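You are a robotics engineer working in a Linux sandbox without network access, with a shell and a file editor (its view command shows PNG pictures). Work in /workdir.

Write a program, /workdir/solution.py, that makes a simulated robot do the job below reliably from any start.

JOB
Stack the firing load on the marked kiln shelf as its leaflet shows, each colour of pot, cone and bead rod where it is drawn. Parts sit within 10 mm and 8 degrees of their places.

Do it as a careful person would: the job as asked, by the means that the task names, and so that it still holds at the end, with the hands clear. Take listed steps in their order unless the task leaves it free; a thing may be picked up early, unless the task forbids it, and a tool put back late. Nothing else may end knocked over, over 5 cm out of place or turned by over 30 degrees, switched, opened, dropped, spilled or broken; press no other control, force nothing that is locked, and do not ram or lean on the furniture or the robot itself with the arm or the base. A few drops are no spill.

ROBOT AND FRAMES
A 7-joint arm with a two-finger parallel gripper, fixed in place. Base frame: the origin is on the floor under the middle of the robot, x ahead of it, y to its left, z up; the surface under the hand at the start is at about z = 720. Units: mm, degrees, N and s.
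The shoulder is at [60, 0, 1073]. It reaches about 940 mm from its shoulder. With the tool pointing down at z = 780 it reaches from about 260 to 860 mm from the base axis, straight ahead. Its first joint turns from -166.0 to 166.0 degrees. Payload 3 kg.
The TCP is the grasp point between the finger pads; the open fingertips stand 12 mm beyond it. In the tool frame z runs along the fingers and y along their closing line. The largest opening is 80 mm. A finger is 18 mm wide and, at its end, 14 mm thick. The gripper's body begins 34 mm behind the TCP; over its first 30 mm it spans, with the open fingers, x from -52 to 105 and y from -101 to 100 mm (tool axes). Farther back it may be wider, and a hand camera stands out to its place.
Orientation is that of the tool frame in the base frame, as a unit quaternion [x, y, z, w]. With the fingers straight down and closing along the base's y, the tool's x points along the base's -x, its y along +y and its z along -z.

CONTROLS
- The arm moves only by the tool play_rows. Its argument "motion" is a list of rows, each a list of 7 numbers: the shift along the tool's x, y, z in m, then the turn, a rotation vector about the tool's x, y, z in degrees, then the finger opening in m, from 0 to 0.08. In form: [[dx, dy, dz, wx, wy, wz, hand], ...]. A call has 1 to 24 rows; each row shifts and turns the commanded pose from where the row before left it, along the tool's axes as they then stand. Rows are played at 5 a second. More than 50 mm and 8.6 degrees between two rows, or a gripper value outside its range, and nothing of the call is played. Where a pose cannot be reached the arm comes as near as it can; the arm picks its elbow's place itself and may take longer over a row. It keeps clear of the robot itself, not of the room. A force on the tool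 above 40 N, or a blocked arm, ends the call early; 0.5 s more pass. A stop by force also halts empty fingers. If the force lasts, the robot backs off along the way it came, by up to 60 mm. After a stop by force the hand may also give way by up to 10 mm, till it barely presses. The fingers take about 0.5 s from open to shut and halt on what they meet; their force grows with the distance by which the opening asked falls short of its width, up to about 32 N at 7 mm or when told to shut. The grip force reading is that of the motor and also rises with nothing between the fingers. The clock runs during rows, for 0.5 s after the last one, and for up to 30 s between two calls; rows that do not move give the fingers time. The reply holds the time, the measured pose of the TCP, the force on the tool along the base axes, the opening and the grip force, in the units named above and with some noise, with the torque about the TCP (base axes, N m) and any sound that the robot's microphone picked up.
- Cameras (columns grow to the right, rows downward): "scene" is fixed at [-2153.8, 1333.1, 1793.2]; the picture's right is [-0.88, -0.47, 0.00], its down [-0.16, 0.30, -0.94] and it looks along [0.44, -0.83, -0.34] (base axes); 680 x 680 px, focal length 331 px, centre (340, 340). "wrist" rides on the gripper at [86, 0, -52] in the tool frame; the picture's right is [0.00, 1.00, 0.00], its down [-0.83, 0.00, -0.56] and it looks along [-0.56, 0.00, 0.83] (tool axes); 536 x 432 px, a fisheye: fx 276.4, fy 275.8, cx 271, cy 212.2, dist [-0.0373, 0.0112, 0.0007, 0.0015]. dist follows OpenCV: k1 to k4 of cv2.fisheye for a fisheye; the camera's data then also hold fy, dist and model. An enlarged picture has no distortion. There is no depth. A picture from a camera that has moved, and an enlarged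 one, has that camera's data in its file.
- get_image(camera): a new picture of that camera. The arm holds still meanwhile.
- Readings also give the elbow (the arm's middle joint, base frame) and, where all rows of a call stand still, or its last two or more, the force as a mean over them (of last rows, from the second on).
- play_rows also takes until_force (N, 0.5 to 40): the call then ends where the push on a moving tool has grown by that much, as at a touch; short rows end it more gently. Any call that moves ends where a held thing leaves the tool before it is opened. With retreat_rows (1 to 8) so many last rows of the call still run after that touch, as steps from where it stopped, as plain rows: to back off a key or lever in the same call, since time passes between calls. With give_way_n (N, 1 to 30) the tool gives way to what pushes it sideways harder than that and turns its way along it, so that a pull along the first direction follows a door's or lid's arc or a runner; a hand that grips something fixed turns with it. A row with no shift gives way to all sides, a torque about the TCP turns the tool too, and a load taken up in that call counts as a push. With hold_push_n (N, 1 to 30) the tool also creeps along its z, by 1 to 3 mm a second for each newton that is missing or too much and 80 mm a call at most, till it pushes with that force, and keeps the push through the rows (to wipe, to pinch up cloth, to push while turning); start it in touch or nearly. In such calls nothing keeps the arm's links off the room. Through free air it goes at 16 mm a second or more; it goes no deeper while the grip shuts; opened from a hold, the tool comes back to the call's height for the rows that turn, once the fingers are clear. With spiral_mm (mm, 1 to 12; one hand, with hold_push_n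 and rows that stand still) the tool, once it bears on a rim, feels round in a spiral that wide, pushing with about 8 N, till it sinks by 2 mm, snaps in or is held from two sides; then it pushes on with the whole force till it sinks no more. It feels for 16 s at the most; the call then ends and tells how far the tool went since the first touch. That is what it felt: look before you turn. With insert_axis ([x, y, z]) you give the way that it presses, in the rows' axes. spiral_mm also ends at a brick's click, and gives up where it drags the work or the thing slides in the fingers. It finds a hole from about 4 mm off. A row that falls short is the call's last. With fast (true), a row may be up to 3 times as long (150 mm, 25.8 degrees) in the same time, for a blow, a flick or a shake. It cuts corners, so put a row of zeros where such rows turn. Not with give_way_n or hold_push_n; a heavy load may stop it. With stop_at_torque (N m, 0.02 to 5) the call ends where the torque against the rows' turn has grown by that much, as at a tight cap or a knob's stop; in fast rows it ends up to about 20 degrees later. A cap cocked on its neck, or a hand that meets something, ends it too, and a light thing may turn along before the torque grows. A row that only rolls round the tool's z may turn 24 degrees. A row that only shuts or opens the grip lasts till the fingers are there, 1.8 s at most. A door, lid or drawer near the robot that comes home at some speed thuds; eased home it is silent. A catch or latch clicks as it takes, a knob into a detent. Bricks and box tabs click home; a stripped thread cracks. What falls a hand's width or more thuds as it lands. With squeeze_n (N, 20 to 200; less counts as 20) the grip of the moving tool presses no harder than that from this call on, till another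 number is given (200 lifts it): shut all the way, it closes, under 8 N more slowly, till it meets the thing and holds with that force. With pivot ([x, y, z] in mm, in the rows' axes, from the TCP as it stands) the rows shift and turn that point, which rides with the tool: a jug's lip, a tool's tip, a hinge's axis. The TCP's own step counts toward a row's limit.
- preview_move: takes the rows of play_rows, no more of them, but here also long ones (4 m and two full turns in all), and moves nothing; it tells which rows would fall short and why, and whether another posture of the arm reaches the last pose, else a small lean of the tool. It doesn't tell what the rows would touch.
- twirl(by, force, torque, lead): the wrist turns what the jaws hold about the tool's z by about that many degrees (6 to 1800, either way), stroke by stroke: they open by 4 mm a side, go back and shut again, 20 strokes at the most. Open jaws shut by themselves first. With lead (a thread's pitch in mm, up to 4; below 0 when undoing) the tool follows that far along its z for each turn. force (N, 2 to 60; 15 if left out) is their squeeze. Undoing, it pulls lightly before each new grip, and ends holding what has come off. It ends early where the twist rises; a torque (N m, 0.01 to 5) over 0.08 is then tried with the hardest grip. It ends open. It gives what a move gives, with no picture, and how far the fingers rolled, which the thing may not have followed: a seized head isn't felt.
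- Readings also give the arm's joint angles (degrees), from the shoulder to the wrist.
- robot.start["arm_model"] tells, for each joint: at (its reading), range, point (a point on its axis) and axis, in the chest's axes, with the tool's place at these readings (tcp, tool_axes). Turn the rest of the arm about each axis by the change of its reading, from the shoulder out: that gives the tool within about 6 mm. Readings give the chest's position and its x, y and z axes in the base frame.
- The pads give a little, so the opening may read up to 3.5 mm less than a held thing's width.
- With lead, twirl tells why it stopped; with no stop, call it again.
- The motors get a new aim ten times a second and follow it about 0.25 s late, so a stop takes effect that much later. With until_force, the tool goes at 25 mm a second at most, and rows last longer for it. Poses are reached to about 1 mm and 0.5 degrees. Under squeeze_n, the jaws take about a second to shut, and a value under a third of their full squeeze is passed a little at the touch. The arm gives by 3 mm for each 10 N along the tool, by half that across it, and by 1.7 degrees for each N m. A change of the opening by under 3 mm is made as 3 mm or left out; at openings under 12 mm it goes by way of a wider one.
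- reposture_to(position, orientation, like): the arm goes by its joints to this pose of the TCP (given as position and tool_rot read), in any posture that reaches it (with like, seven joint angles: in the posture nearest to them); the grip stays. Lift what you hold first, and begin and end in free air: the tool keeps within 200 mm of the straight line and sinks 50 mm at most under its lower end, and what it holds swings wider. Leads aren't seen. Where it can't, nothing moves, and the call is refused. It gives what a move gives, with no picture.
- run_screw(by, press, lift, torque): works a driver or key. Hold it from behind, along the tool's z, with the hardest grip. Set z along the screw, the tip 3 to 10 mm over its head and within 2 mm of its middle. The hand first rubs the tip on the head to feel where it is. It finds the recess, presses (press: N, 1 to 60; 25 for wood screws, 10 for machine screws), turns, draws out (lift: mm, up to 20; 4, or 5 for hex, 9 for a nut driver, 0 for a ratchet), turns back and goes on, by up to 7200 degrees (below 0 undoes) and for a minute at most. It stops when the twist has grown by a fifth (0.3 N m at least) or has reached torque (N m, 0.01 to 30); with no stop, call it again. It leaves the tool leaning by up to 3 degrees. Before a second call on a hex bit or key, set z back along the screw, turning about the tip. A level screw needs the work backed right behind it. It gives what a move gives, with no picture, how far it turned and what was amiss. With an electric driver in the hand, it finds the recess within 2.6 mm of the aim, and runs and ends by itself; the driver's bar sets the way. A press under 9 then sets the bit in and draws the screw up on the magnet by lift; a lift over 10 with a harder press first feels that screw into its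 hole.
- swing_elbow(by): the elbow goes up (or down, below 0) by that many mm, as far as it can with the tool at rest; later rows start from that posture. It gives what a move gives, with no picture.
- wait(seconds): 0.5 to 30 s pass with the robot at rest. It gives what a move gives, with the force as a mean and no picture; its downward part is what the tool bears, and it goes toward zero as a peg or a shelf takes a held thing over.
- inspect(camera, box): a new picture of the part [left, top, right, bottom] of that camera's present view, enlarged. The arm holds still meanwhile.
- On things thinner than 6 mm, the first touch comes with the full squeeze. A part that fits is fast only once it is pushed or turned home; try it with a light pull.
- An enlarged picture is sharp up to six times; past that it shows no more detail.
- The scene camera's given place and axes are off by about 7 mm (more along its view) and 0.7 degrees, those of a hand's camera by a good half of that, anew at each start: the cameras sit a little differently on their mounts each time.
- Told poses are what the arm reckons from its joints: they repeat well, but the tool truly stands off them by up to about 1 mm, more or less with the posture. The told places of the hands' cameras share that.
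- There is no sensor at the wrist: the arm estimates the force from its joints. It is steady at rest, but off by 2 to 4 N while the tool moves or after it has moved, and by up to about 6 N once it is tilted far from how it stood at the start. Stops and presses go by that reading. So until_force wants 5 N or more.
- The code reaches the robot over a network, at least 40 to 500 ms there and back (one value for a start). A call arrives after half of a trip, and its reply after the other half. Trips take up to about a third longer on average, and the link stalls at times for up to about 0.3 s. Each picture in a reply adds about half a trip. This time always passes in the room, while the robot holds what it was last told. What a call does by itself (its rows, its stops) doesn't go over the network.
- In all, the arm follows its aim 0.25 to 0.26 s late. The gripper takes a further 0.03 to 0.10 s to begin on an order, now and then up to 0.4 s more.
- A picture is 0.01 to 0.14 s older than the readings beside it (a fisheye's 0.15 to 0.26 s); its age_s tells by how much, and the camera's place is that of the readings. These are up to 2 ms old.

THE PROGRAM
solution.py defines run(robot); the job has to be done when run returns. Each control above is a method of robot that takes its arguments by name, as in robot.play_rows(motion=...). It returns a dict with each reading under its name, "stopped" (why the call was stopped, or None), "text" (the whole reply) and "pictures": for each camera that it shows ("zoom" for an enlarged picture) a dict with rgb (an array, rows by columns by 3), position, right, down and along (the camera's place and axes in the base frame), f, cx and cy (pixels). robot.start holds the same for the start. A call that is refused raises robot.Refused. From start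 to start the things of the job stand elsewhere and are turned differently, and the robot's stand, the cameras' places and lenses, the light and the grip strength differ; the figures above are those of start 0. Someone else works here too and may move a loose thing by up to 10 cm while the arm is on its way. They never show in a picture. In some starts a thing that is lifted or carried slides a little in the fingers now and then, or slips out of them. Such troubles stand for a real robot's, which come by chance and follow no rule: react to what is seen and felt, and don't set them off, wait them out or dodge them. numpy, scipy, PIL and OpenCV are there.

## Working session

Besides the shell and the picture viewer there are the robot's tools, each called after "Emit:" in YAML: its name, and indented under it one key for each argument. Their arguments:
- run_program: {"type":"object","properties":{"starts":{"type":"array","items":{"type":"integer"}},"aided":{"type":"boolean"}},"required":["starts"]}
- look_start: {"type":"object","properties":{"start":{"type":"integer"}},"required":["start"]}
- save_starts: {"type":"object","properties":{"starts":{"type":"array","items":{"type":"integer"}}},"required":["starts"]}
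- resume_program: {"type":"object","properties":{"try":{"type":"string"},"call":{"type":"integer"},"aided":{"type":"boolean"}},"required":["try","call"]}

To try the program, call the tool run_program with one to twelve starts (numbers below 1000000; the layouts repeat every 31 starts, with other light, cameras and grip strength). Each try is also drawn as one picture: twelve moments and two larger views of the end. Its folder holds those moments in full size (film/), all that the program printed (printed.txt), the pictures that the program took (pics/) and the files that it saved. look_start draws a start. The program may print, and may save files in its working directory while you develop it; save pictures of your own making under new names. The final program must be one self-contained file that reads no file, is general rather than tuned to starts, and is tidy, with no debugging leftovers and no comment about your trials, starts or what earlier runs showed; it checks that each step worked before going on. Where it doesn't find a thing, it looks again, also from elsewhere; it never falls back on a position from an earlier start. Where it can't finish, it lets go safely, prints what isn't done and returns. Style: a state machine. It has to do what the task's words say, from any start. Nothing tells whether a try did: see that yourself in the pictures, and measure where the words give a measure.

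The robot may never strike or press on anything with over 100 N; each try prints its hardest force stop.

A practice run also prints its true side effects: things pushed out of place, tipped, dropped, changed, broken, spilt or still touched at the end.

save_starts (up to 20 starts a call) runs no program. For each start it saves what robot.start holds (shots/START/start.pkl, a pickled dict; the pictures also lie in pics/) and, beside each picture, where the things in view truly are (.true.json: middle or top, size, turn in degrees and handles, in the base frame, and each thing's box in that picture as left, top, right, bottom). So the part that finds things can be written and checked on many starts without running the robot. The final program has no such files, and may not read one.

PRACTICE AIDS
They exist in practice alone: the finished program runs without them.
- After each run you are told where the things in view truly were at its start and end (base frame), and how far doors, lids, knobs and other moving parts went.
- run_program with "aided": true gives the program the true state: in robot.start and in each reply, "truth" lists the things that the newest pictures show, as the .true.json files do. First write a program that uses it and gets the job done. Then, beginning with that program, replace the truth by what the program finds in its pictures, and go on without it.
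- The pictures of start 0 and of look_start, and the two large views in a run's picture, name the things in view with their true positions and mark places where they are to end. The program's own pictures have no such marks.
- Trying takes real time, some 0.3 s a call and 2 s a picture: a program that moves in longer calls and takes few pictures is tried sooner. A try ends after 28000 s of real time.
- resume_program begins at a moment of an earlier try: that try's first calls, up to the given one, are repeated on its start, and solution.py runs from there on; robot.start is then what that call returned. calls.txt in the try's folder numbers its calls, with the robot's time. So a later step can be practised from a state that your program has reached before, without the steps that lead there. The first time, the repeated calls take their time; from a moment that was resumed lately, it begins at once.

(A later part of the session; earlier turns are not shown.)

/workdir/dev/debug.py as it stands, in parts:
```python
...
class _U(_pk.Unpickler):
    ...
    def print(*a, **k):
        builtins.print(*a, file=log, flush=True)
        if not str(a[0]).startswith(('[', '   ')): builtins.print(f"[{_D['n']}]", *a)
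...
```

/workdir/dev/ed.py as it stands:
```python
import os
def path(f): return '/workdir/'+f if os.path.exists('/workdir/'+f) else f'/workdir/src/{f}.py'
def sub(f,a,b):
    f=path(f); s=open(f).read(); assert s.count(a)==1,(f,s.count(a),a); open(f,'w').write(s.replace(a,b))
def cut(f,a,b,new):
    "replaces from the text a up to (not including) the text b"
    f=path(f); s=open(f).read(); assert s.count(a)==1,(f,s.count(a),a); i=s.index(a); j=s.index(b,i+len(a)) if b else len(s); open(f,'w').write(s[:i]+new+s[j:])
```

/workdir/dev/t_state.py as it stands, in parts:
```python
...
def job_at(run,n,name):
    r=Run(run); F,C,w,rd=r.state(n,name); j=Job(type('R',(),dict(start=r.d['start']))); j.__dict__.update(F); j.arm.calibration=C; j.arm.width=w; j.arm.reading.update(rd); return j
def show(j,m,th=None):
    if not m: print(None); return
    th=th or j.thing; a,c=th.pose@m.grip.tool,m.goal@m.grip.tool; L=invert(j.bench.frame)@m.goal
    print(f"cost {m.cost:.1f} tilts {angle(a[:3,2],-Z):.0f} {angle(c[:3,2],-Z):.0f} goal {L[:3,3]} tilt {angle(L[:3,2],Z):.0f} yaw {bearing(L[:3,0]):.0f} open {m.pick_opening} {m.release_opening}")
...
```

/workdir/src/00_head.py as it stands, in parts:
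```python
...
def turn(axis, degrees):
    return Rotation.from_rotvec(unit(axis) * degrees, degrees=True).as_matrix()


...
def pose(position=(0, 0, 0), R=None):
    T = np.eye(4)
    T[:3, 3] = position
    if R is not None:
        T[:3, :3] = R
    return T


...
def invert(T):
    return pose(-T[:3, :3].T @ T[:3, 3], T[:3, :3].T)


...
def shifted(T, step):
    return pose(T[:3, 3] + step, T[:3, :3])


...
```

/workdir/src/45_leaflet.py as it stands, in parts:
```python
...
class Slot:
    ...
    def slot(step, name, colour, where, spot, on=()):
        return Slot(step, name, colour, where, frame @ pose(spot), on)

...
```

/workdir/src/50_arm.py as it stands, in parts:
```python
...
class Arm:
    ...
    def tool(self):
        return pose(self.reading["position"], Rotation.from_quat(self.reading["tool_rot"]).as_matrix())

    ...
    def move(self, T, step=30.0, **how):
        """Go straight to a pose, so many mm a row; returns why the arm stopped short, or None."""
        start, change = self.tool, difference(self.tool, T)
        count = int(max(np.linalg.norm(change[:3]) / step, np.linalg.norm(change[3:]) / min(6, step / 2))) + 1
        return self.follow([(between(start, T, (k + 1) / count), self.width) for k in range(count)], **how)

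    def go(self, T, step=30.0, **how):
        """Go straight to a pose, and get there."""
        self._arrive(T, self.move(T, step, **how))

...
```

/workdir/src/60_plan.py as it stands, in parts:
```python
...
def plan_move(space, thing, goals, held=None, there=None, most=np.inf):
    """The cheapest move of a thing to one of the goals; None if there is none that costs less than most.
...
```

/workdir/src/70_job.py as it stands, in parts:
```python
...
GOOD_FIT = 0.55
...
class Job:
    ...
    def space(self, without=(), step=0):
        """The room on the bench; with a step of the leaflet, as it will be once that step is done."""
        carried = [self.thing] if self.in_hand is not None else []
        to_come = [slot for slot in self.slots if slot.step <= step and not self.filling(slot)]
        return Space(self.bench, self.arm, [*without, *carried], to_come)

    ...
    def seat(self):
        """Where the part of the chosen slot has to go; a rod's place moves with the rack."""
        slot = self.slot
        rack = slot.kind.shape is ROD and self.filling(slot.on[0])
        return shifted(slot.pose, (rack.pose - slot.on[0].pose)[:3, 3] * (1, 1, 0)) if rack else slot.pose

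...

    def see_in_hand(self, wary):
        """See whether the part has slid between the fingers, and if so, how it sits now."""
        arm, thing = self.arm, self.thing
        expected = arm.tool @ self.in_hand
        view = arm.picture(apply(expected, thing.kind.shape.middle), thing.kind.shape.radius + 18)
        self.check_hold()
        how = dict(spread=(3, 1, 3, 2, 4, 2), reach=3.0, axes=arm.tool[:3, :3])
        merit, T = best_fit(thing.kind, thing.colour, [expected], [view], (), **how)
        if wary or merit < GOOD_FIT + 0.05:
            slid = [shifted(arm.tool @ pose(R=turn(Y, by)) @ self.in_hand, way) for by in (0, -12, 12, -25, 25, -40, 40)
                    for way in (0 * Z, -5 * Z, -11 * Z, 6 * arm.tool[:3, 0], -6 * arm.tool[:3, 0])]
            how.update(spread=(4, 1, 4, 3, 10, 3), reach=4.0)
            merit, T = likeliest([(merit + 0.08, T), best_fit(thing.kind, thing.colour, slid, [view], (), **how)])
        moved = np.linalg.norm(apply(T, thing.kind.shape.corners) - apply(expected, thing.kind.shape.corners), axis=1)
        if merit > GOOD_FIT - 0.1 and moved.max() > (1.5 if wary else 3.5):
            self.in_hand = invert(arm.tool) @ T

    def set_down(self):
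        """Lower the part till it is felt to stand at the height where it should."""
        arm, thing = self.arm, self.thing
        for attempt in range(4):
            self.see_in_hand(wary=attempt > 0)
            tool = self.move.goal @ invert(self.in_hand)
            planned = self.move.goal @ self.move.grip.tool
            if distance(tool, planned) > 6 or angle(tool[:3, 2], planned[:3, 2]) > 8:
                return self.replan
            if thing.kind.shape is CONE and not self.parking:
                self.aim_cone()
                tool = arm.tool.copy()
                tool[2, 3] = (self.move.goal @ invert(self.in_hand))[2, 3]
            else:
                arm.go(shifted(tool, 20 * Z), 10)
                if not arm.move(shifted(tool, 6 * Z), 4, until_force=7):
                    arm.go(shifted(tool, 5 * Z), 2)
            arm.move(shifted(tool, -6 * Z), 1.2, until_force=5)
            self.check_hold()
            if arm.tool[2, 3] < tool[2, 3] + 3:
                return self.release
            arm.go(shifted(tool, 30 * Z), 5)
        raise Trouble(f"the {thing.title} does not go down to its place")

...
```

```bash
cd /workdir && cat src/15_kinds.py src/45_leaflet.py; cat dev/t_state.py dev/t_hand.py dev/t_rod.py dev/build.sh dev/debug.py
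```

```text
# ---------------------------------------------------------------------------------- kinds of parts

def spins(count, axis=Z, about=(0, 0, 0)):
    return [pose(about, turn(axis, 360 * k / count)) @ pose(-np.array(about)) for k in range(count)]


class Grip:
    """A way to hold a part: the tool's pose in the part's frame, and the width between the pads."""

    def __init__(self, tool, width, cost):
        self.tool, self.width, self.cost = tool, width, cost


def grips_at(spot, headings, width, pitches, bite, cost=0.0):
    """Grips across a spot of a part, with the fingertips reaching so far beyond it."""
    grips = []
    for heading, pitch in itertools.product(headings, pitches):
        R = tool_axes(heading, pitch)
        grips.append(Grip(pose(spot + (bite - 12) * R[:, 2], R), width, cost))
    return grips


def low_grips(x, headings, width, pitches, clear, cost=0.0):
    """Grips on a flat part that keep the fingertips so far over its foot."""
    heights = clear + 10 * np.abs(np.sin(np.radians(pitches))) + 8 * np.cos(np.radians(pitches))
    return [grip for pitch, z in zip(pitches, heights)
            for grip in grips_at((x, 0, z), headings, width, [pitch], 8, cost)]


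def repeated(grips, turns):
    return [Grip(T @ grip.tool, grip.width, grip.cost) for grip in grips for T in turns]


class Kind:
    """What all parts of one kind share.

    rests: the ways it may lie, each as its turn, the height at which to look for it and how high
    its foot stands over the ground; the first so many (usual) are looked for first.
    alike: the turns that leave it looking the same. guesses: yaws to try that a plan view can't tell."""

    def __init__(self, name, shape, rests, usual, alike, grips, guesses=(0,)):
        self.name, self.shape, self.rests, self.usual = name, shape, rests, usual
        self.alike, self.guesses = alike, guesses
        self.grips = [grip for grip in grips
                      if min(body.gap(apply(invert(grip.tool), shape.skin)).min() for body in HAND_BODY) > 3]


UPRIGHT, ON_SIDE, OVERTURNED = np.eye(3), turn(X, 90), turn(X, 180)
ALL_ROUND, SQUARE_ON, ENDWAYS = range(0, 360, 15), range(0, 360, 90), (0, 180)
LEANS, STEEP_LEANS = (0, -12, 12, -24, 24, -36, 36), (0, -15, 15, -30, 30, -45, 45, -60, 60, -90, 90, -120, 120, 180)

KINDS = {kind.name: kind for kind in (
    Kind("shelf", SHELF, [(UPRIGHT, 9, 40), (UPRIGHT, 9, 0)], 1, spins(4), []),
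    Kind("rack", RACK, [(UPRIGHT, 7, 0), (ON_SIDE, 50, 0), (OVERTURNED, 38, 0)], 1, spins(2),
         low_grips(0, ENDWAYS, 56, LEANS[:5], 2.5)
         + [grip for x in (-48.5, 48.5) for grip in grips_at((x, 0, 30), (90, 270), 7, STEEP_LEANS, 10, 25)]),
    Kind("holder", HOLDER, [(UPRIGHT, 13, 0), (ON_SIDE, 28, 0), (OVERTURNED, 13, 0)], 1, spins(2),
         [grip for x in (0, -20, 20) for clear in (3, 7, 10)
          for grip in low_grips(x, ENDWAYS, 34, STEEP_LEANS[:7], clear, abs(x) + (clear - 3) ** 2 / 3)]
         + grips_at((0, 0, 9), ENDWAYS, 34, STEEP_LEANS[7:], 4)),
    Kind("pot", POT, [(UPRIGHT, 28, 0), (ON_SIDE, 26, 0), (OVERTURNED, 28, 0)], 1, spins(24),
         grips_at((0, 0, 21), ALL_ROUND, 47.5, STEEP_LEANS, 10)
         + grips_at((0, 0, 27), ALL_ROUND, 47.5, (-36, 36, -44, 44, -52, 52, -60, 60), 4, 15)
         + repeated([Grip(pose((0, 18, 19), ON_SIDE) @ same, 38, 30) for same in spins(2)], spins(24))),
    Kind("post", POST, [(UPRIGHT, 58, 0), (ON_SIDE, 20, 0)], 2,
         [a @ b for a in spins(4) for b in spins(2, X, (0, 0, 35))],
         repeated(grips_at((0, 0, 57), SQUARE_ON, 25, (0, -15, 15, -30, 30, -75, 75, -90, 90), 8)
                  + grips_at((0, 0, 59), SQUARE_ON, 25, (-40, 40, -45, 45, -50, 50, -60, 60), 2),
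                  spins(2, X, (0, 0, 35))), (0, 30, 60)),
    Kind("stilt", STILT, [(UPRIGHT, 8, 0), (OVERTURNED, 12, 0)], 1, spins(4),
         low_grips(0, ALL_ROUND, 40, LEANS, 2.3) + low_grips(0, ALL_ROUND, 40, LEANS[:5], 5, 15),
         (0, 15, 30, 45, 60, 75)),
    Kind("cone", CONE, [(UPRIGHT, 35, 0), (turn(X, -93), 5, 0)], 1, spins(3),
         repeated(grips_at((0, -1.3, 42), ENDWAYS, 8.8, LEANS, 8), spins(3)), (0, 30, 60, 90)),
    Kind("rod", ROD, [(UPRIGHT, 8, 13), (UPRIGHT, 8, 0)], 1,
         [a @ b for a in spins(2) for b in spins(48, X, ROD.middle)],
         repeated(grips_at(ROD.middle, ENDWAYS, 14.6, LEANS + (-50, 50), 5)
                  + grips_at(ROD.middle, ENDWAYS, 14.6, LEANS[:3], 3, 15), spins(24, X, ROD.middle))))}


class Thing:
    """A loose part that has been found."""

    def __init__(self, kind, colour, T):
        self.kind, self.colour, self.pose = kind, colour, T
        self.title = f"{colour} {kind.name}"

    @property
    def middle(self):
        return apply(self.pose, self.kind.shape.middle)


# ---------------------------------------------------------------------------------- the leaflet

class Page:
    """The frames printed round the leaflet's panels, from the middle of its lower edge."""

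    printed = True
    middle = np.array([0.0, 140.0, 0.0])
    lean = pose(R=turn(X, 60.5))

    def __init__(self):
        rows, columns = (8.4, 96.2, 183.9, 270.6), (-200.6, -100.3, 0.0, 100.3, 200.6)
        lines = [((x, y, 0), X) for y in rows for x in np.linspace(-194, 194, 40)]
        lines += [((x, y, 0), Y) for i, x in enumerate(columns) for y in np.arange(14 + 88 * (i % 2), 268, 8.0)]
        self.points, self.tangents = np.array(lines).swapaxes(0, 1)

    def outline(self, eye):
        return self.points, self.tangents


PAGE = Page()

# Where the page draws the coloured parts, and the colours to choose from: the pots in step 3, the
# cones in the finished load and the rods in the view from above.
DRAWN = {
    "pot": ({"left": (36.9, 239.6), "right": (68.8, 232.7), "front": (45.5, 224.2)}, 4.0, ("green", "blue", "pink")),
    "cone": ({"left": (-117.1, 59.4), "middle": (-106.7, 56.9), "right": (-96.8, 54.5)}, 1.0,
             ("red", "yellow", "grey")),
    "rod": ({"back": (100.5, 65.6), "front": (100.5, 53.2)}, 1.5, ("purple", "orange"))}


def spot_page(view, frame):
    """The pose of the leaflet's page behind the board, and how much of its frames the view bears out."""
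    lines = cv2.morphologyEx(tones_of(view.smooth(0.7))[..., 0], cv2.MORPH_BLACKHAT, np.ones((5, 5)))
    lines = cv2.GaussianBlur(np.minimum(lines, 0.1), (0, 0), 2.0)
    feet = np.array(list(itertools.product(np.arange(-200, 200, 4.0), np.arange(110, 250, 4.0), [TABLE + 4])))
    guesses = []
    for yaw in np.arange(-18, 18.1, 1.5):
        points = feet[:, None] + apply(flat(0, 0, 0, yaw) @ PAGE.lean, PAGE.points[::3])
        scores = sample(lines, view.project(apply(frame, points))).mean(1)
        guesses.append((scores.max(), frame @ flat(*feet[scores.argmax()], yaw) @ PAGE.lean))
    best = sorted(guesses, key=lambda guess: -guess[0])[:3]
    return max((fit(PAGE, T, [view], spread=(10, 10, 5, 2, 2, 3)) for _, T in best), key=lambda f: f[1])


def read_colours(view, page, name):
    """Which colour of a part the page draws at which place; None if that is not plain."""
    spots, radius, colours = DRAWN[name]
    misfits = {}
    for place, spot in spots.items():
        points = apply(page, np.vstack([ring(r * radius, 8, (*spot, 0)) for r in (0.4, 1.0)]))
        ratios = tones_of(sample(view.smooth(0.7), view.project(points)[None]))[0, :, 1:]
        seen = np.median(ratios, 0) - view.calibration.white
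        misfits[place] = {colour: off_colour(seen, colour) * COLOURS[colour][2] for colour in colours}
    ranked = sorted((sum(misfits[place][colour] for place, colour in zip(spots, order)), order)
                    for order in itertools.permutations(colours))
    return dict(zip(spots, ranked[0][1])) if ranked[1][0] > ranked[0][0] + 0.3 else None


class Slot:
    """A place that a part has to end in. on: the slots whose parts it covers."""

    def __init__(self, step, name, colour, where, T, on=()):
        self.step, self.kind, self.colour, self.pose, self.on = step, KINDS[name], colour, T, on
        self.title = f"{colour} {name} ({where})"

    def suits(self, thing):
        return thing.kind is self.kind and thing.colour == self.colour

    def blocked_by(self, thing):
        points = apply(invert(self.pose) @ thing.pose, thing.kind.shape.skin)
        return self.kind.shape.hull.gap(points).min() < 3

    def miss(self, thing):
        """How far a thing is from this place, and by how much it is turned against it."""
        gap = np.linalg.norm(thing.middle - apply(self.pose, self.kind.shape.middle))
        if self.kind.shape is POT:
            return gap, angle(thing.pose[:3, 2], self.pose[:3, 2])
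        if self.kind.shape is ROD:
            return gap, min(angle(thing.pose[:3, 0], end * self.pose[:3, 0]) for end in (1, -1))
        return gap, min(np.linalg.norm(turn_vector(invert(self.pose @ same) @ thing.pose)) for same in self.kind.alike)


def loading_order(frame, colours):
    """The slots of the load, in the order of the leaflet's steps."""
    def slot(step, name, colour, where, spot, on=()):
        return Slot(step, name, colour, where, frame @ pose(spot), on)

    stilts = {where: slot(2, "stilt", "clay", where, (*at, 0)) for where, at in RINGS.items()}
    pots = [slot(3, "pot", colours["pot"][where], where, (*at, 15), [stilts[where]]) for where, at in RINGS.items()]
    posts = [slot(4, "post", "tan", where, (*at, 0)) for where, at in SQUARES.items()]
    lower = [*stilts.values(), *pots, *posts]
    shelf = slot(5, "shelf", "white", "on the posts", (0, 0, 70), lower)
    rack = slot(6, "rack", "tan", "back", (0, 35, 79), [shelf])
    holder = slot(6, "holder", "clay", "front", (0, -50, 79), [shelf])
    cones = [slot(7, "cone", colours["cone"][where], where, (u, -50, 79 + HOLE_FLOOR), [holder])
             for where, u in (("left", -32), ("middle", 0), ("right", 32))]
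    rods = [slot(8, "rod", colours["rod"][where], where, (0, 35 + v, 79 + ROD_IN_NOTCH), [rack])
            for where, v in (("front", -16), ("back", 16))]
    return [*lower, shelf, rack, holder, *cones, *rods]


from rv import *
def job_at(run,n,name):
    r=Run(run); F,C,w,rd=r.state(n,name); j=Job(type('R',(),dict(start=r.d['start']))); j.__dict__.update(F); j.arm.calibration=C; j.arm.width=w; j.arm.reading.update(rd); return j
def show(j,m,th=None):
    if not m: print(None); return
    th=th or j.thing; a,c=th.pose@m.grip.tool,m.goal@m.grip.tool; L=invert(j.bench.frame)@m.goal
    print(f"cost {m.cost:.1f} tilts {angle(a[:3,2],-Z):.0f} {angle(c[:3,2],-Z):.0f} goal {L[:3,3]} tilt {angle(L[:3,2],Z):.0f} yaw {bearing(L[:3,0]):.0f} open {m.pick_opening} {m.release_opening}")
if __name__=='__main__':
    for a in sys.argv[1:]:
        run,n=a.split(':'); j=job_at(run,int(n),'plan'); t0=time.time(); m=j.parking_move(j.thing); show(j,m); print(time.time()-t0)
# t_hand.py RUN STATE_CALL fitcalls...: replays see_in_hand(wary) on recorded pictures
from t_state import *
run=sys.argv[1]; r=Run(run)
for n in map(int,sys.argv[3:]):
    j=job_at(run,int(sys.argv[2]),'set_down'); f=r.at(n)[0]; v=r.views(f)[0]
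    j.arm.reading.update(position=v.tool[:3,3],tool_rot=Rotation.from_matrix(v.tool[:3,:3]).as_quat(),opening=v.opening)
    j.arm.picture=lambda *a:v; before=j.in_hand.copy(); t0=time.time()
    bf=best_fit
    import lib
    def spy(*a,**k):
        m,T=bf(*a,**k); print('    merit %.2f'%m, apply(T,j.thing.kind.shape.middle)-f['truth']['centre'],round(angle(T[:3,2],Z),1)); return m,T
    lib.best_fit=spy
    j.see_in_hand(True); lib.best_fit=bf; print(n,difference(before,j.in_hand),'%.1fs'%(time.time()-t0))
from t_state import *
run,n=sys.argv[1],int(sys.argv[2])
j=job_at(run,n,'plan'); th=j.thing; F=invert(j.bench.frame); c=j.arm.chain
for t in j.bench.things:
    if apply(F,t.middle)[2]>75: print(t.title,apply(F,t.middle),round(angle(t.pose[:3,2],Z),1),round(bearing((F@t.pose)[:3,0]),1))
sp=j.space([th]); print(j.slot.title, len(j.arm.balks))
for head in (0,180):
  for pitch in (0,-12,12,-24,24,-36,36):
    row=[]
    for roll in (-45,-30,-15,0,15,30,45):
        g=grips_at((0,0,7.5),[head],14.6,[pitch],5)[0]; T=j.slot.pose@pose((0,0,7.5),turn(X,roll))@pose((0,0,-7.5))@g.tool
        s=sp.stance(T,14.6,(10,6,3.5)); row.append('%5.1f/%4s'%(sp.hand_room(T,18)[0], 'no' if s is None else '%.0f'%s[0]))
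    print(head,'%3d'%pitch,' '.join(row))
for head in (0,180):
  for roll in (-45,-30,-22,-15):
    g=grips_at((0,0,7.5),[head],14.6,[0],5)[0]; tool=j.slot.pose@pose((0,0,7.5),turn(X,roll))@pose((0,0,-7.5))@g.tool
    way = [c.eased(backed(tool, HOVER)), backed(tool, 22), c.eased(shifted(tool, 40 * Z))]
    q=c.posture(way[0]); print(head,roll,'roll %.0f'%c.roll(tool),[round(float(c.spare_reach(T))) for T in [shifted(way[0], 80 * Z), *way, tool]], q, np.round([sp.hand_room(T,18)[0] for T in way],1))
    for T in [shifted(way[0], 80 * Z), *way, tool]:
        q=None if q is None else c.solve(T,q); print('      ',q,None if q is None else round(sp.arm_room(q)))
#!/bin/bash
# build.sh [debug [run call state]]: concatenates src/*.py into solution.py, with dev/debug.py appended if asked; env DROPS="dict(pot=.3)" injects drops
cd /workdir; cat src/*.py ${1:+dev/debug.py} > solution.py
[ -n "$2" ] && sed -i "s#^_RESUME = None#_RESUME = ('/workdir/runs/$2', $3, '$4')#" solution.py
[ -n "$DROPS" ] && sed -i "s#^_DROPS = {}#_DROPS = $DROPS#" solution.py
python3 -m py_compile solution.py && wc -l solution.py


# ---- development only
import time as _time, traceback as _tb, pickle as _pk, io as _io, os as _os
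np.set_printoptions(precision=1, suppress=True, linewidth=200)
_RESUME = None
_D = dict(truth=[], job=None, n=0, pics=0, t0=_time.time(), fits=[], states={})
_SHARED = {**{k: v for k, v in globals().items() if isinstance(v, (Shape, Page))}, **{'kind ' + k: v for k, v in KINDS.items()}}
_IDS = {id(v): k for k, v in _SHARED.items()}
_CLS = {k: v for k, v in globals().items() if isinstance(v, type) and k in 'Bench Thing Slot Move Grip Calibration Chain View'.split()}
class _P(_pk.Pickler):
    def persistent_id(self, o): return _IDS.get(id(o)) or (('class ' + o.__name__) if isinstance(o, type) and _CLS.get(o.__name__) is o else None)
    def reducer_override(self, o):
        return (object.__new__, (type(o),), o.__dict__) if type(o) in _CLS.values() else NotImplemented
class _U(_pk.Unpickler):
    def persistent_load(self, k): return _CLS[k[6:]] if k.startswith('class ') else _SHARED[k]
def _dumps(o): f = _io.BytesIO(); _P(f).dump(o); return f.getvalue()
def _loads(b): return _U(_io.BytesIO(b)).load()
_call0 = Arm._call
def _call(self, control, **a):
    _D['n'] += 1
    s = _call0(self, control, **a)
    if control in ('inspect', 'get_image'): _D['truth'] = self.reading.get('truth') or []; _D['pics'] += 1
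    if s: print('     stop', _D['n'], s[:16] if 'as much as' in s else s[:90], 'z', self.reading['position'][2], 'F', self.reading['ft_force'])
    if self.reading.get('text') and any(w in self.reading['text'].lower() for w in ('thud', 'click', 'crack', 'heard')): print('     sound', _D['n'], self.reading['text'][-200:])
    return s
Arm._call = _call
_bf0 = best_fit
def best_fit(kind, colour, starts, views, others, **how):
    m, T = _bf0(kind, colour, starts, views, others, **how)
    if views and views[0].dist is None:
        mid = apply(T, kind.shape.middle); ts = [t for t in _D['truth'] if t['name'].endswith(kind.name) and 'marked' not in t['name']]
        e, t = '', None
        if ts:
            t = min(ts, key=lambda t: np.linalg.norm(mid - t['centre'])); e = f"err {mid - t['centre']} true {t['tilt']} {t['yaw']}"
        L = invert(_D['job'].bench.frame) @ T
        print(f"     #{_D['n']} {kind.name} {len(starts)}s{len(views)}v m{m:.2f} {L[:3,3]} t{angle(T[:3,2],Z):.1f} y{bearing(L[:3,0]):.1f} {e}")
        _D['fits'].append(_dumps(dict(n=_D['n'], kind=kind, colour=colour, merit=m, T=T, starts=starts, others=list(others), how=how, truth=t, views=[(v.told, v.tool, v.opening) for v in views])))
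    return m, T
def _wrap(name):
    f = getattr(Job, name)
    @functools.wraps(f)
    def g(self):
        _D['job'] = self; a = self.arm
        if name in ('choose', 'plan', 'plan_shelf', 'lift_shelf', 'lay_shelf', 'set_down', 'carry', 'recover', 'pick'):
            _D['states'][_D['n'], name] = _dumps(({k: v for k, v in self.__dict__.items() if k != 'arm'}, a.calibration, a.width, {k: v for k, v in a.reading.items() if k not in ('pictures', 'truth', 'text')}))
        if name not in ('choose', 'carry', 'release', 'plan', 'make_room', 'verify'):
            print(f"[{_D['n']} {a.reading['clock']:.0f}s] {name}", (('PARK ' + self.thing.kind.name if self.parking else self.slot.title)) if name == 'locate' else '')
        r = f(self)
        if name in ('plan', 'replan') and isinstance(self.move, Move) and r in (self.pick, self.carry):
            m = self.move; p, q = self.thing.pose @ m.grip.tool, m.goal @ m.grip.tool
            print(f"     cost {m.cost:.1f} tilts {angle(p[:3,2],-Z):.0f} {angle(q[:3,2],-Z):.0f} roll {a.chain.roll(p):.0f} {a.chain.roll(q):.0f} open {m.pick_opening} {m.release_opening} park {self.parking}")
        if name == 'pick': print('     held', a.opening)
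        if name == 'set_down' and r == self.release: print('     down dz %.1f' % ((a.tool @ self.in_hand)[2,3] - self.move.goal[2,3]), 'slid', difference(invert(self.move.grip.tool), self.in_hand), 'o', a.opening)
        if name == 'survey': print('     found', len(self.bench.things), ' '.join(f"{t.kind.name}{apply(invert(self.bench.frame), t.middle).round().astype(int).tolist()}t{angle(t.pose[:3,2],Z):.0f}".replace(' ','') for t in self.bench.things if not any(self.filling(s) is t for s in self.slots)) if self.rounds['survey'] > 1 else '')
        if name == 'recover':
            _D['troubles'] = _D.get('troubles', 0) + 1
            if _D['troubles'] > _MOST: return self.finish
        return r
    setattr(Job, name, g)
_MOST = 6
_DROPS = {}
_carry0 = Job.carry
def _carry(self):
    "fault injection: lets a part fall"
    a = self.arm; rng = _D.setdefault('rng', np.random.default_rng(int(abs(a.calibration.mounting[0, 3]) * 1e6)))
    done = _D.setdefault('dropped', [])
    if self.thing.kind.name not in done and rng.random() < _DROPS.get(self.thing.kind.name, 0):
        done.append(self.thing.kind.name); share = rng.choice([0, 0, .3, .6, 1])
        if share:
            T = between(a.tool, shifted(self.move.goal @ invert(self.in_hand), 40 * Z), share)
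            any(self.travel(a.chain.eased(shifted(T, dz * Z))) for dz in ((0,) if share == 1 else (40, 80, 120)))
        L = invert(self.bench.frame) @ a.tool @ self.in_hand
        print('DROP', self.thing.title, share, L[:3, 3]); a.set_fingers(min(80, a.opening + 9)); a.set_fingers(0); _D['troubles'] = _D.get('troubles', 0) - 2
    return _carry0(self)
_carry.__name__ = 'carry'; Job.carry = _carry
_ss0 = Job.shelf_slide
def _ss(self):
    T = _ss0(self); print('     shelf slide', T[:3, 3], round(bearing(T[:3, 0]), 1)); return T
Job.shelf_slide = _ss
for _n, _f in list(vars(Job).items()):
    if callable(_f) and _f.__code__.co_argcount == 1 and _n in 'find_shelf calibrate_camera read_leaflet survey choose make_room locate plan pick carry set_down replan release verify plan_shelf lift_shelf lay_shelf inspect_load recover finish drag'.split(): _wrap(_n)
def run(robot):
    import builtins
    log = open('log.txt', 'w')
    global print
    def print(*a, **k):
        builtins.print(*a, file=log, flush=True)
        if not str(a[0]).startswith(('[', '   ')): builtins.print(f"[{_D['n']}]", *a)
    if _RESUME:
        d = _pk.load(open(_RESUME[0] + '/dbg.pkl', 'rb')); now = dict(robot.start)
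        class _R:
            start = d['start']; Refused = robot.Refused
            def __getattr__(s, k): return getattr(robot, k)
        job = Job(_R()); fields, job.arm.calibration, job.arm.width, reading = _loads(d['states'][_RESUME[1:]])
        job.__dict__.update(fields); job.arm.reading.update(reading); job.arm.reading.update(now); _D['n'] = _RESUME[1]
        job.find_shelf = lambda: setattr(job, 'find_shelf', functools.partial(Job.find_shelf, job)) or getattr(job, _RESUME[2])
        start = d['start']
    else: job = Job(robot); start = {k: v for k, v in robot.start.items() if k != 'truth'}; start['pictures'] = {'wrist': start['pictures']['wrist']}
    try: job.run()
    except Exception: print(_tb.format_exc())
    _pk.dump(dict(fits=_D['fits'], states=_D['states'], start=start, mounting=job.arm.calibration.mounting, white=job.arm.calibration.white, frame=job.bench and job.bench.frame), open('dbg.pkl', 'wb'))
    print('calls', _D['n'], 'pics', _D['pics'], 'real', round(_time.time() - _D['t0']), 'clock', job.arm.reading['clock'])
```

```bash
cd /workdir/dev && export OMP_NUM_THREADS=1 && sed -n '/\[27[0-9] /,/\[3[3-9][0-9] /p' ../runs/023_start26/log.txt | head -50; python3 t_hand.py 023_start26 277 279 285 291; cat ../src/25_fit.py; sed -n '/^def likeness/,/^def detect/p' ../src/40_bench.py
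```

```text
[277 415s] set_down 
     #279 post 1s1v m0.72 [ 68.8 -66.7  38.1] t0.1 y89.6 err [ 1.   0.3 14.3] true 0 -135.0
     stop 281 stopped in row 3 z 816.0 F [-2.2, -0.9, 1.7]
     stop 282 stopped in row 4 z 816.3 F [-2.0, -1.2, 1.8]
     #285 post 1s1v m0.68 [ 68.7 -68.4  27.1] t1.3 y89.9 err [ 1.3  0.8 13.3] true 1 -135.0
     stop 287 stopped in row 4 z 816.2 F [0.0, -0.3, 2.1]
     stop 288 stopped in row 3 z 816.2 F [0.4, -0.4, 1.1]
     #291 post 1s1v m0.72 [ 69.1 -69.2  28.2] t1.0 y89.8 err [ 0.9  0.7 12.4] true 0 -135.0
     stop 293 stopped in row 4 z 815.9 F [0.8, -1.0, 3.5]
     stop 294 stopped in row 3 z 816.1 F [0.8, -1.3, 2.7]
     #297 post 1s1v m0.69 [ 68.4 -69.9  30.2] t0.9 y89.4 err [ 0.9  0.6 12.5] true 0 -134.0
     stop 299 stopped in row 4 z 815.9 F [-0.5, 0.5, 1.9]
     stop 300 stopped in row 3 z 816.0 F [-0.1, -0.2, 0.8]
set_down: the tan post does not go down to its place
[301 444s] recover 
     stop 306 stopped in row 1 z 806.8 F [0.9, -0.2, 0.4]
[309 457s] survey 
     found 17 shelf[-255,15,37]t0 rack[144,-138,13]t0 holder[-66,-182,-1]t0 post[-456,-148,17]t1 post[-268,-145,27]t0 cone[-174,-122,22]t3 cone[-135,-155,21]t1 cone[-174,-181,23]t3 rod[315,-111,12]t1 rod[315,-161,12]t1
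[328 481s] locate tan post (right)
     #334 post 2s2v m0.91 [-267.7 -144.8   -9.3] t0.1 y150.4 err [ 0.7  0.6 -1. ] true 0 -75.0
     #334 post 3s2v m0.91 [-267.7 -144.8   -9.3] t0.1 y150.4 err [ 0.7  0.6 -1. ] true 0 -75.0
     cost 0.1 tilts 0 0 roll -1 23 open 41 35 park False
[334 501s] pick 
    merit 0.72 [ 0.96  0.31 14.32] 0.1
    merit 0.76 [ 0.75  0.6  11.41] 1.0
279 [-1.97 -1.06  1.77  0.15 -0.5   0.42] 0.8s
    merit 0.68 [ 1.26  0.82 13.33] 1.3
    merit 0.78 [0.95 0.66 0.61] 1.9
285 [-0.18 -0.53 15.48 -0.13  1.51 -0.78] 0.8s
    merit 0.66 [ 0.77  0.87 15.77] 0.7
    merit 0.73 [ 0.72  0.91 11.2 ] 0.4
291 [-0.24 -0.28  0.54 -0.11  1.68 -0.79] 0.8s
def unhidden(points, view, others):
    """Which points neither the hand nor one of the other things, given as (shape, pose), hides."""
    hidden = np.zeros(len(points), bool)
    into_tool = invert(view.tool)
    for solid in hand_solids(round(view.opening))[:2] + [PALM]:
        hidden |= solid.hides(apply(into_tool, points), apply(into_tool, view.eye), 0.5)
    for shape, T in others:
        hidden |= shape.hides(apply(invert(T), points), apply(invert(T), view.eye), 0.2)
    return ~hidden & view.covers(view.project(points))


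def fit(shape, start, views, others=(), spread=(8, 8, 8, 12, 12, 12), reach=6.0, axes=np.eye(3), first=0 * Z):
    """Move a shape till its edges lie on those in the views.

    spread tells how far it may be off, along and about the given axes, and reach how far to search
    after a first shift. Returns the pose and the share of its outline that the pictures bear out."""
    spread = np.r_[spread, [0.25] * 2 * len(views)]
    stiffness, state = np.diag(spread ** -2.0), np.r_[first, np.zeros(len(spread) - 3)]
    about_middle, back = start @ pose(shape.middle), pose(-shape.middle)

    def placed(x):
        return nudged(about_middle, np.r_[axes @ x[:3], axes @ x[3:6]]) @ back

    finest = max(0.7, 1.5 * min(view.pixel_size(start[:3, 3]) for view in views))
    outlines, support = {}, 0.0
    for k, span in enumerate(np.r_[reach, np.geomspace(reach, finest, 6), finest]):
        T = placed(state)
        moves = np.array([placed(state + 0.02 * e) for e in np.eye(len(state))[:6]])
        jacobians, misfits, weights = [], [], []
        for i, view in enumerate(views):
            if k % 3 == 0:
                points, tangents = shape.outline(apply(invert(T), view.eye))
                shows = unhidden(apply(T, points), view, others)
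                outlines[i] = points[shows], tangents[shows]
            points, tangents = outlines[i]
            if len(points) < 3:
                continue
            mm, own = view.pixel_size(T[:3, 3]), slice(6 + 2 * i, 8 + 2 * i)
            aside = view.camera[:3, :2] @ state[own]
            uv, across, found, weight = find_edges(
                view, apply(T, points) + aside, tangents @ T[:3, :3].T, span / mm, shape.printed)
            moved = view.project(points @ moves[:, :3, :3].swapaxes(1, 2) + moves[:, None, :3, 3] + aside)
            jacobian = np.zeros((len(points), len(state)))
            jacobian[:, :6] = ((moved - uv) * across).sum(2).T * mm / 0.02
            jacobian[:, own] = across
            jacobians.append(jacobian)
            misfits.append(found * mm)
            weights.append(weight)
        if sum(map(len, misfits)) < 12:
            return start, 0.0
        misfit, weight = np.concatenate(misfits), np.concatenate(weights)
        state += robust_step(np.vstack(jacobians), misfit, weight / 2, span / 3, stiffness, -state)
        support = np.mean(np.exp(-0.5 * (misfit / (0.5 * finest)) ** 2) * np.minimum(weight / 0.2, 1))
    return placed(state), float(support)


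def likeness(kind, colour, T, views, others):
    """How well a colour fills a thing's outline in the views and ends there, up to 1.

    White is common round about, so there it counts for less that it goes on."""
    shape, strictness = kind.shape, 0.2 if colour == "white" else 0.5
    halo = shape.skin[::3] + 6 * unit(shape.skin[::3] - shape.middle)
    inside, outside = [], []
    for view in views:
        eye = apply(invert(T), view.eye)
        core, beside = apply(T, shape.core), apply(T, halo[~shape.hides(halo + 300 * unit(halo - eye), eye, 2.5)])
        inside.extend(view.shows(core[unhidden(core, view, others)], colour))
        outside.extend(view.labels_at(beside[unhidden(beside, view, others)]) == LABEL[colour])
    return float(np.mean(inside) - strictness * np.mean(outside or [0])) if len(inside) > 10 else 0.0


def best_fit(kind, colour, starts, views, others, reach=6.0, **how):
    """The best of the fits from several starts, as its merit (up to 1) and its pose.

    A fit may catch on a printed line or on another thing's edge, so a poor one is shaken loose."""
    def best_of(tries):
        fits = sorted((fit(kind.shape, T, views, others, reach=far, first=step, **how) for T, far, step in tries),
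                      key=lambda found: -found[1])
        return likeliest((support * likeness(kind, colour, T, views, others), T) for T, support in fits[:3])

    close = views[0].dist is None
    merit, T = best_of(itertools.product(starts, (reach, 0.4 * reach) if close else (reach,), [0 * Z]))
    if close and merit < 0.8:
        merit, T = likeliest([(merit, T), best_of((T, 2.0, step) for step in ring(2, 6))])
    return merit, T


def tumbled(kind, colour, middle, views, count=300):
    """Poses near a point, turned any way, in which a part just fills its colour's outline in the views."""
    shape, chance = kind.shape, np.random.default_rng(0)
    corners = np.vstack([solid.corners for solid in shape.painted])
    points = np.vstack([corners[::1 + len(corners) // 50], shape.core[::5]]) - shape.middle
    beyond = {view: view.outside_of(colour) * view.pixel_size(middle)
              for view in views if view.covers(view.project(middle))}

    def misfit(turns, places):
        total = np.zeros(count)
        for view, gap_at in beyond.items():
            uv = view.project(points @ turns.swapaxes(1, 2) + places[:, None])
            gaps = sample(gap_at, uv).clip(-12, 12)
            outermost = np.take_along_axis(gaps, (uv @ ring(1, 12)[:, :2].T).argmax(1), 1)
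            total += np.sqrt(gaps.clip(0)).mean(1) + np.sqrt(np.abs(outermost)).mean(1)
        return total

    turns, places = Rotation.from_quat(chance.normal(size=(count, 4))).as_matrix(), np.tile(middle, (count, 1))
    misfits = misfit(turns, places)
    for size in np.geomspace(12, 0.7, 70):
        turned = Rotation.from_rotvec(chance.normal(0, size / 40, (count, 3))).as_matrix() @ turns
        moved = places + chance.normal(0, size / 2, (count, 3))
        better = (trial := misfit(turned, moved)) < misfits
        turns[better], places[better], misfits[better] = turned[better], moved[better], trial[better]
    return [pose(places[k], turns[k]) @ roll @ pose(-shape.middle)
            for k in np.argsort(misfits)[:5] for roll in spins(4, X)]


def plan_view(bench, views, colour, height):
    """A map of the bench that tells how surely a colour is met at that height over the ground."""
    us, vs = np.meshgrid(np.arange(-570, 570, CELL), np.arange(-270, 270, CELL))
    points = apply(bench.frame, np.stack([us, vs, 0 * us], -1))
    points[..., 2] = bench.ground(points) + height
    doubt = np.full(len(LABEL), 0.5)
    doubt[[LABEL["wood"], LABEL["table"], LABEL[colour]]] = 1.5, 1.5, 0
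    votes, against = np.zeros((2,) + us.shape, np.float32)
    for view in views:
        uv, sight = view.project(points), unit(points - view.eye)
        weight = view.covers(uv) * (sight @ view.tool[:3, 0] > -0.72) * np.clip(-3 * sight[..., 2] - 1.5, 0, 1)
        labels = view.labels_at(points)
        votes += weight * (labels == LABEL[colour])
        against += weight * doubt[labels]
    return points, votes / (votes + against + 0.2)


@functools.cache
def stencils(kind, rest):
    """A part's cross-section at each yaw, with a border that counts against it."""
    R, height, _ = kind.rests[rest]
    corners = kind.shape.corners @ R.T
    foot = pose(-(R @ kind.shape.middle) * (1, 1, 0) - Z * corners[:, 2].min(), R)
    reach = np.arange(-int(kind.shape.radius / CELL) - 4, int(kind.shape.radius / CELL) + 5) * CELL
    grid = np.stack([*np.meshgrid(reach, reach), np.full((len(reach),) * 2, height - 0.5)], -1)
    found = {}
    for yaw in range(0, 360, 6 if kind.shape.radius > 45 else 15):
        T = flat(0, 0, 0, yaw) @ foot
        gap = np.min([solid.gap(apply(invert(T), grid)) for solid in kind.shape.painted], 0)
        body = np.float32(gap < 0.4)
        border = cv2.dilate(body, np.ones((7, 7))) - cv2.dilate(body, np.ones((3, 3)))
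        found.setdefault(body.tobytes(), (T, body / body.sum() - 0.6 * border / border.sum()))
    return list(found.values())


def candidates(bench, views, kind, colour, rest, raised, count):
    """The poses, in one way of lying, at which the plan view shows something like this part and nothing known."""
    points, sure = plan_view(bench, views, colour, kind.rests[rest][1] + raised)
    shapes = stencils(kind, rest)
    scores = np.array([cv2.filter2D(sure, -1, stencil, borderType=cv2.BORDER_CONSTANT) for _, stencil in shapes])
    best, found = scores.max(0), []
    while len(found) < count and best.max() > 0.15:
        row, column = np.unravel_index(best.argmax(), best.shape)
        T = pose(points[row, column], bench.frame[:3, :3]) @ shapes[scores[:, row, column].argmax()][0]
        thing = Thing(kind, colour, bench.settled(kind.shape, T, raised))
        if not any(overlaps(thing, other) for other in bench.things if other.colour == colour):
            found.append(thing.pose)
        cv2.circle(best, (int(column), int(row)), int(0.7 * kind.shape.radius / CELL), 0, -1)
    return found


def overlaps(thing, other):
    """Whether a thing that seems to be seen takes up the room of another; little counts if they match in colour."""
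    core, shape = apply(invert(other.pose) @ thing.pose, thing.kind.shape.core), other.kind.shape
    solids, most = ([shape.hull], 0.25) if thing.colour == other.colour else (shape.solids, 0.5)
    return np.any([solid.gap(core) < 0 for solid in solids], 0).mean() > most


def detect(bench, views, kind, colour, count, thorough):
```

```bash
cd /workdir/dev && export OMP_NUM_THREADS=1 && python3 - <<'E'
from t_state import *
for n in (593,622):
    try:
        j=job_at('023_start88',n,'plan')
    except Exception as e: print(n,e); continue
    t0=time.time(); m=plan_move(j.space([j.thing]),j.thing,[j.seat()]); print(n,j.slot.title,j.thing.title); show(j,m); print(time.time()-t0)
E
```

```text
593 purple rod (back) purple rod
cost 26.6 tilts 3 23 goal [  1.42  49.93 109.07] tilt 23 yaw 180 open 30.6 18.1
3.529357671737671
622 purple rod (back) purple rod
cost 41.4 tilts 7 23 goal [  1.42  49.93 109.07] tilt 23 yaw 180 open 24.6 24.6
0.5655863285064697
```

```bash
cd /workdir/dev && export OMP_NUM_THREADS=1 && python3 - <<'E'
from ed import *
sub('70_job','''    def see_in_hand(self, wary):
        """See whether the part has slid between the fingers, and if so, how it sits now."""''','''    def see_in_hand(self, early):
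        """See whether the part has slid in the fingers; early: by how much its last touch came too soon."""''')
sub('70_job','''        if wary or merit < GOOD_FIT + 0.05:
            slid = [shifted(arm.tool @ pose(R=turn(Y, by)) @ self.in_hand, way) for by in (0, -12, 12, -25, 25, -40, 40)
                    for way in (0 * Z, -5 * Z, -11 * Z, 6 * arm.tool[:3, 0], -6 * arm.tool[:3, 0])]
''','''        if early or merit < GOOD_FIT + 0.05:
            ways = [-down * Z for down in {0, 5, 11, early}] + [aside * arm.tool[:3, 0] for aside in (-6, 6)]
            slid = [shifted(arm.tool @ pose(R=turn(Y, by)) @ self.in_hand, way)
                    for by in (0, -12, 12, -25, 25, -40, 40) for way in ways]
''')
sub('70_job','''(1.5 if wary else 3.5)''','''(1.5 if early else 3.5)''')
sub('70_job','''        arm, thing = self.arm, self.thing
        for attempt in range(4):
            self.see_in_hand(wary=attempt > 0)
''','''        arm, thing, early = self.arm, self.thing, 0
        for _ in range(4):
            self.see_in_hand(early)
''')
sub('70_job','''            if arm.tool[2, 3] < tool[2, 3] + 3:
                return self.release
            arm.go(shifted(tool, 30 * Z), 5)''','''            early = arm.tool[2, 3] - tool[2, 3]
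            if early < 3:
                return self.release
            arm.go(shifted(tool, 30 * Z), 5)''')
E
grep -n "down dz" ../runs/023_start26/log.txt | head -12; grep -n "post 1s1v" ../runs/023_start26/log.txt | head; python3 - <<'E'
from t_state import *
j=job_at('023_start26',277,'set_down'); print((j.move.goal@invert(j.in_hand))[2,3])
E
```

```text
16:     down dz 1.2 slid [0. 0. 0. 0. 0. 0.] o 38.5
28:     down dz -0.1 slid [0. 0. 0. 0. 0. 0.] o 38.9
40:     down dz 0.0 slid [0. 0. 0. 0. 0. 0.] o 38.5
57:     down dz 1.1 slid [0. 0. 0. 0. 0. 0.] o 45.1
69:     down dz 1.0 slid [0. 0. 0. 0. 0. 0.] o 45.4
81:     down dz 1.3 slid [0. 0. 0. 0. 0. 0.] o 44.2
93:     down dz -0.9 slid [0. 0. 0. 0. 0. 0.] o 25.1
130:     down dz -0.4 slid [0. 0. 0. 0. 0. 0.] o 25.1
142:     down dz 0.4 slid [0. 0. 0. 0. 0. 0.] o 25.1
169:     down dz 1.4 slid [0. 0. 0. 0. 0. 0.] o 55.5
181:     down dz 0.7 slid [-1.  -0.9  1.8  0.2 -4.2 -0.1] o 33.8
199:     down dz 1.0 slid [ 0.9 -0.5 -0.8  0.4 -0.6 -0.6] o 7.6
88:     #238 post 1s1v m0.92 [-239.2 -162.8   -8.9] t0.2 y60.5 err [ 1.1  0.7 -0.7] true 0 105.0
91:     #249 post 1s1v m0.83 [ 0.8 69.1 41.4] t1.2 y-0.2 err [1.2 0.1 0.6] true 0 45.0
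94:     #259 post 1s1v m0.87 [ 0.9 70.   0.2] t0.2 y0.0 err [ 0.6  0.2 -0.5] true 0 45.0
100:     #268 post 1s1v m0.99 [-388.   -73.6   -8.9] t0.1 y138.6 err [ 0.7  0.1 -0.7] true 0 -86.0
103:     #279 post 1s1v m0.72 [ 68.8 -66.7  38.1] t0.1 y89.6 err [ 1.   0.3 14.3] true 0 -135.0
106:     #285 post 1s1v m0.68 [ 68.7 -68.4  27.1] t1.3 y89.9 err [ 1.3  0.8 13.3] true 1 -135.0
109:     #291 post 1s1v m0.72 [ 69.1 -69.2  28.2] t1.0 y89.8 err [ 0.9  0.7 12.4] true 0 -135.0
112:     #297 post 1s1v m0.69 [ 68.4 -69.9  30.2] t0.9 y89.4 err [ 0.9  0.6 12.5] true 0 -134.0
125:     #337 post 1s1v m0.91 [-267.7 -144.9   -9.1] t0.0 y150.2 err [ 0.5  0.7 -0.8] true 0 -75.0
128:     #348 post 1s1v m0.93 [ 68.5 -68.   41. ] t0.3 y90.3 err [1.  0.8 0.2] true 0 -135.0
799.2575349553617
```

```bash
cd /workdir/dev && export OMP_NUM_THREADS=1 && sed -i 's/j.see_in_hand(True)/j.see_in_hand(float(os.environ.get("EARLY",4)))/; s/^from t_state import \*/from t_state import *\nimport os/' t_hand.py && EARLY=16.7 python3 t_hand.py 023_start26 277 279 285 291 297
```

```text
    merit 0.72 [ 0.96  0.31 14.32] 0.1
    merit 0.92 [ 0.81  0.39 -0.46] 0.5
279 [-1.71 -0.98 16.54  0.2   0.04 -0.39] 0.8s
    merit 0.68 [ 1.26  0.82 13.33] 1.3
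    merit 0.89 [ 1.1   0.73 -0.44] 1.0
285 [-0.84 -0.57 16.53 -0.15  0.69 -0.2 ] 0.8s
    merit 0.66 [ 0.77  0.87 15.77] 0.7
    merit 0.90 [ 0.73  0.73 -0.13] 0.8
291 [ 0.22 -0.34 16.44 -0.11  1.79 -0.18] 0.9s
    merit 0.65 [ 0.7   0.72 15.9 ] 0.7
    merit 0.92 [ 0.64  0.67 -0.49] 0.6
297 [ 1.55 -0.05 16.19 -0.3   2.77  0.21] 0.9s
```

```bash
cd /workdir && dev/build.sh debug
```

```text
2064 solution.py
```

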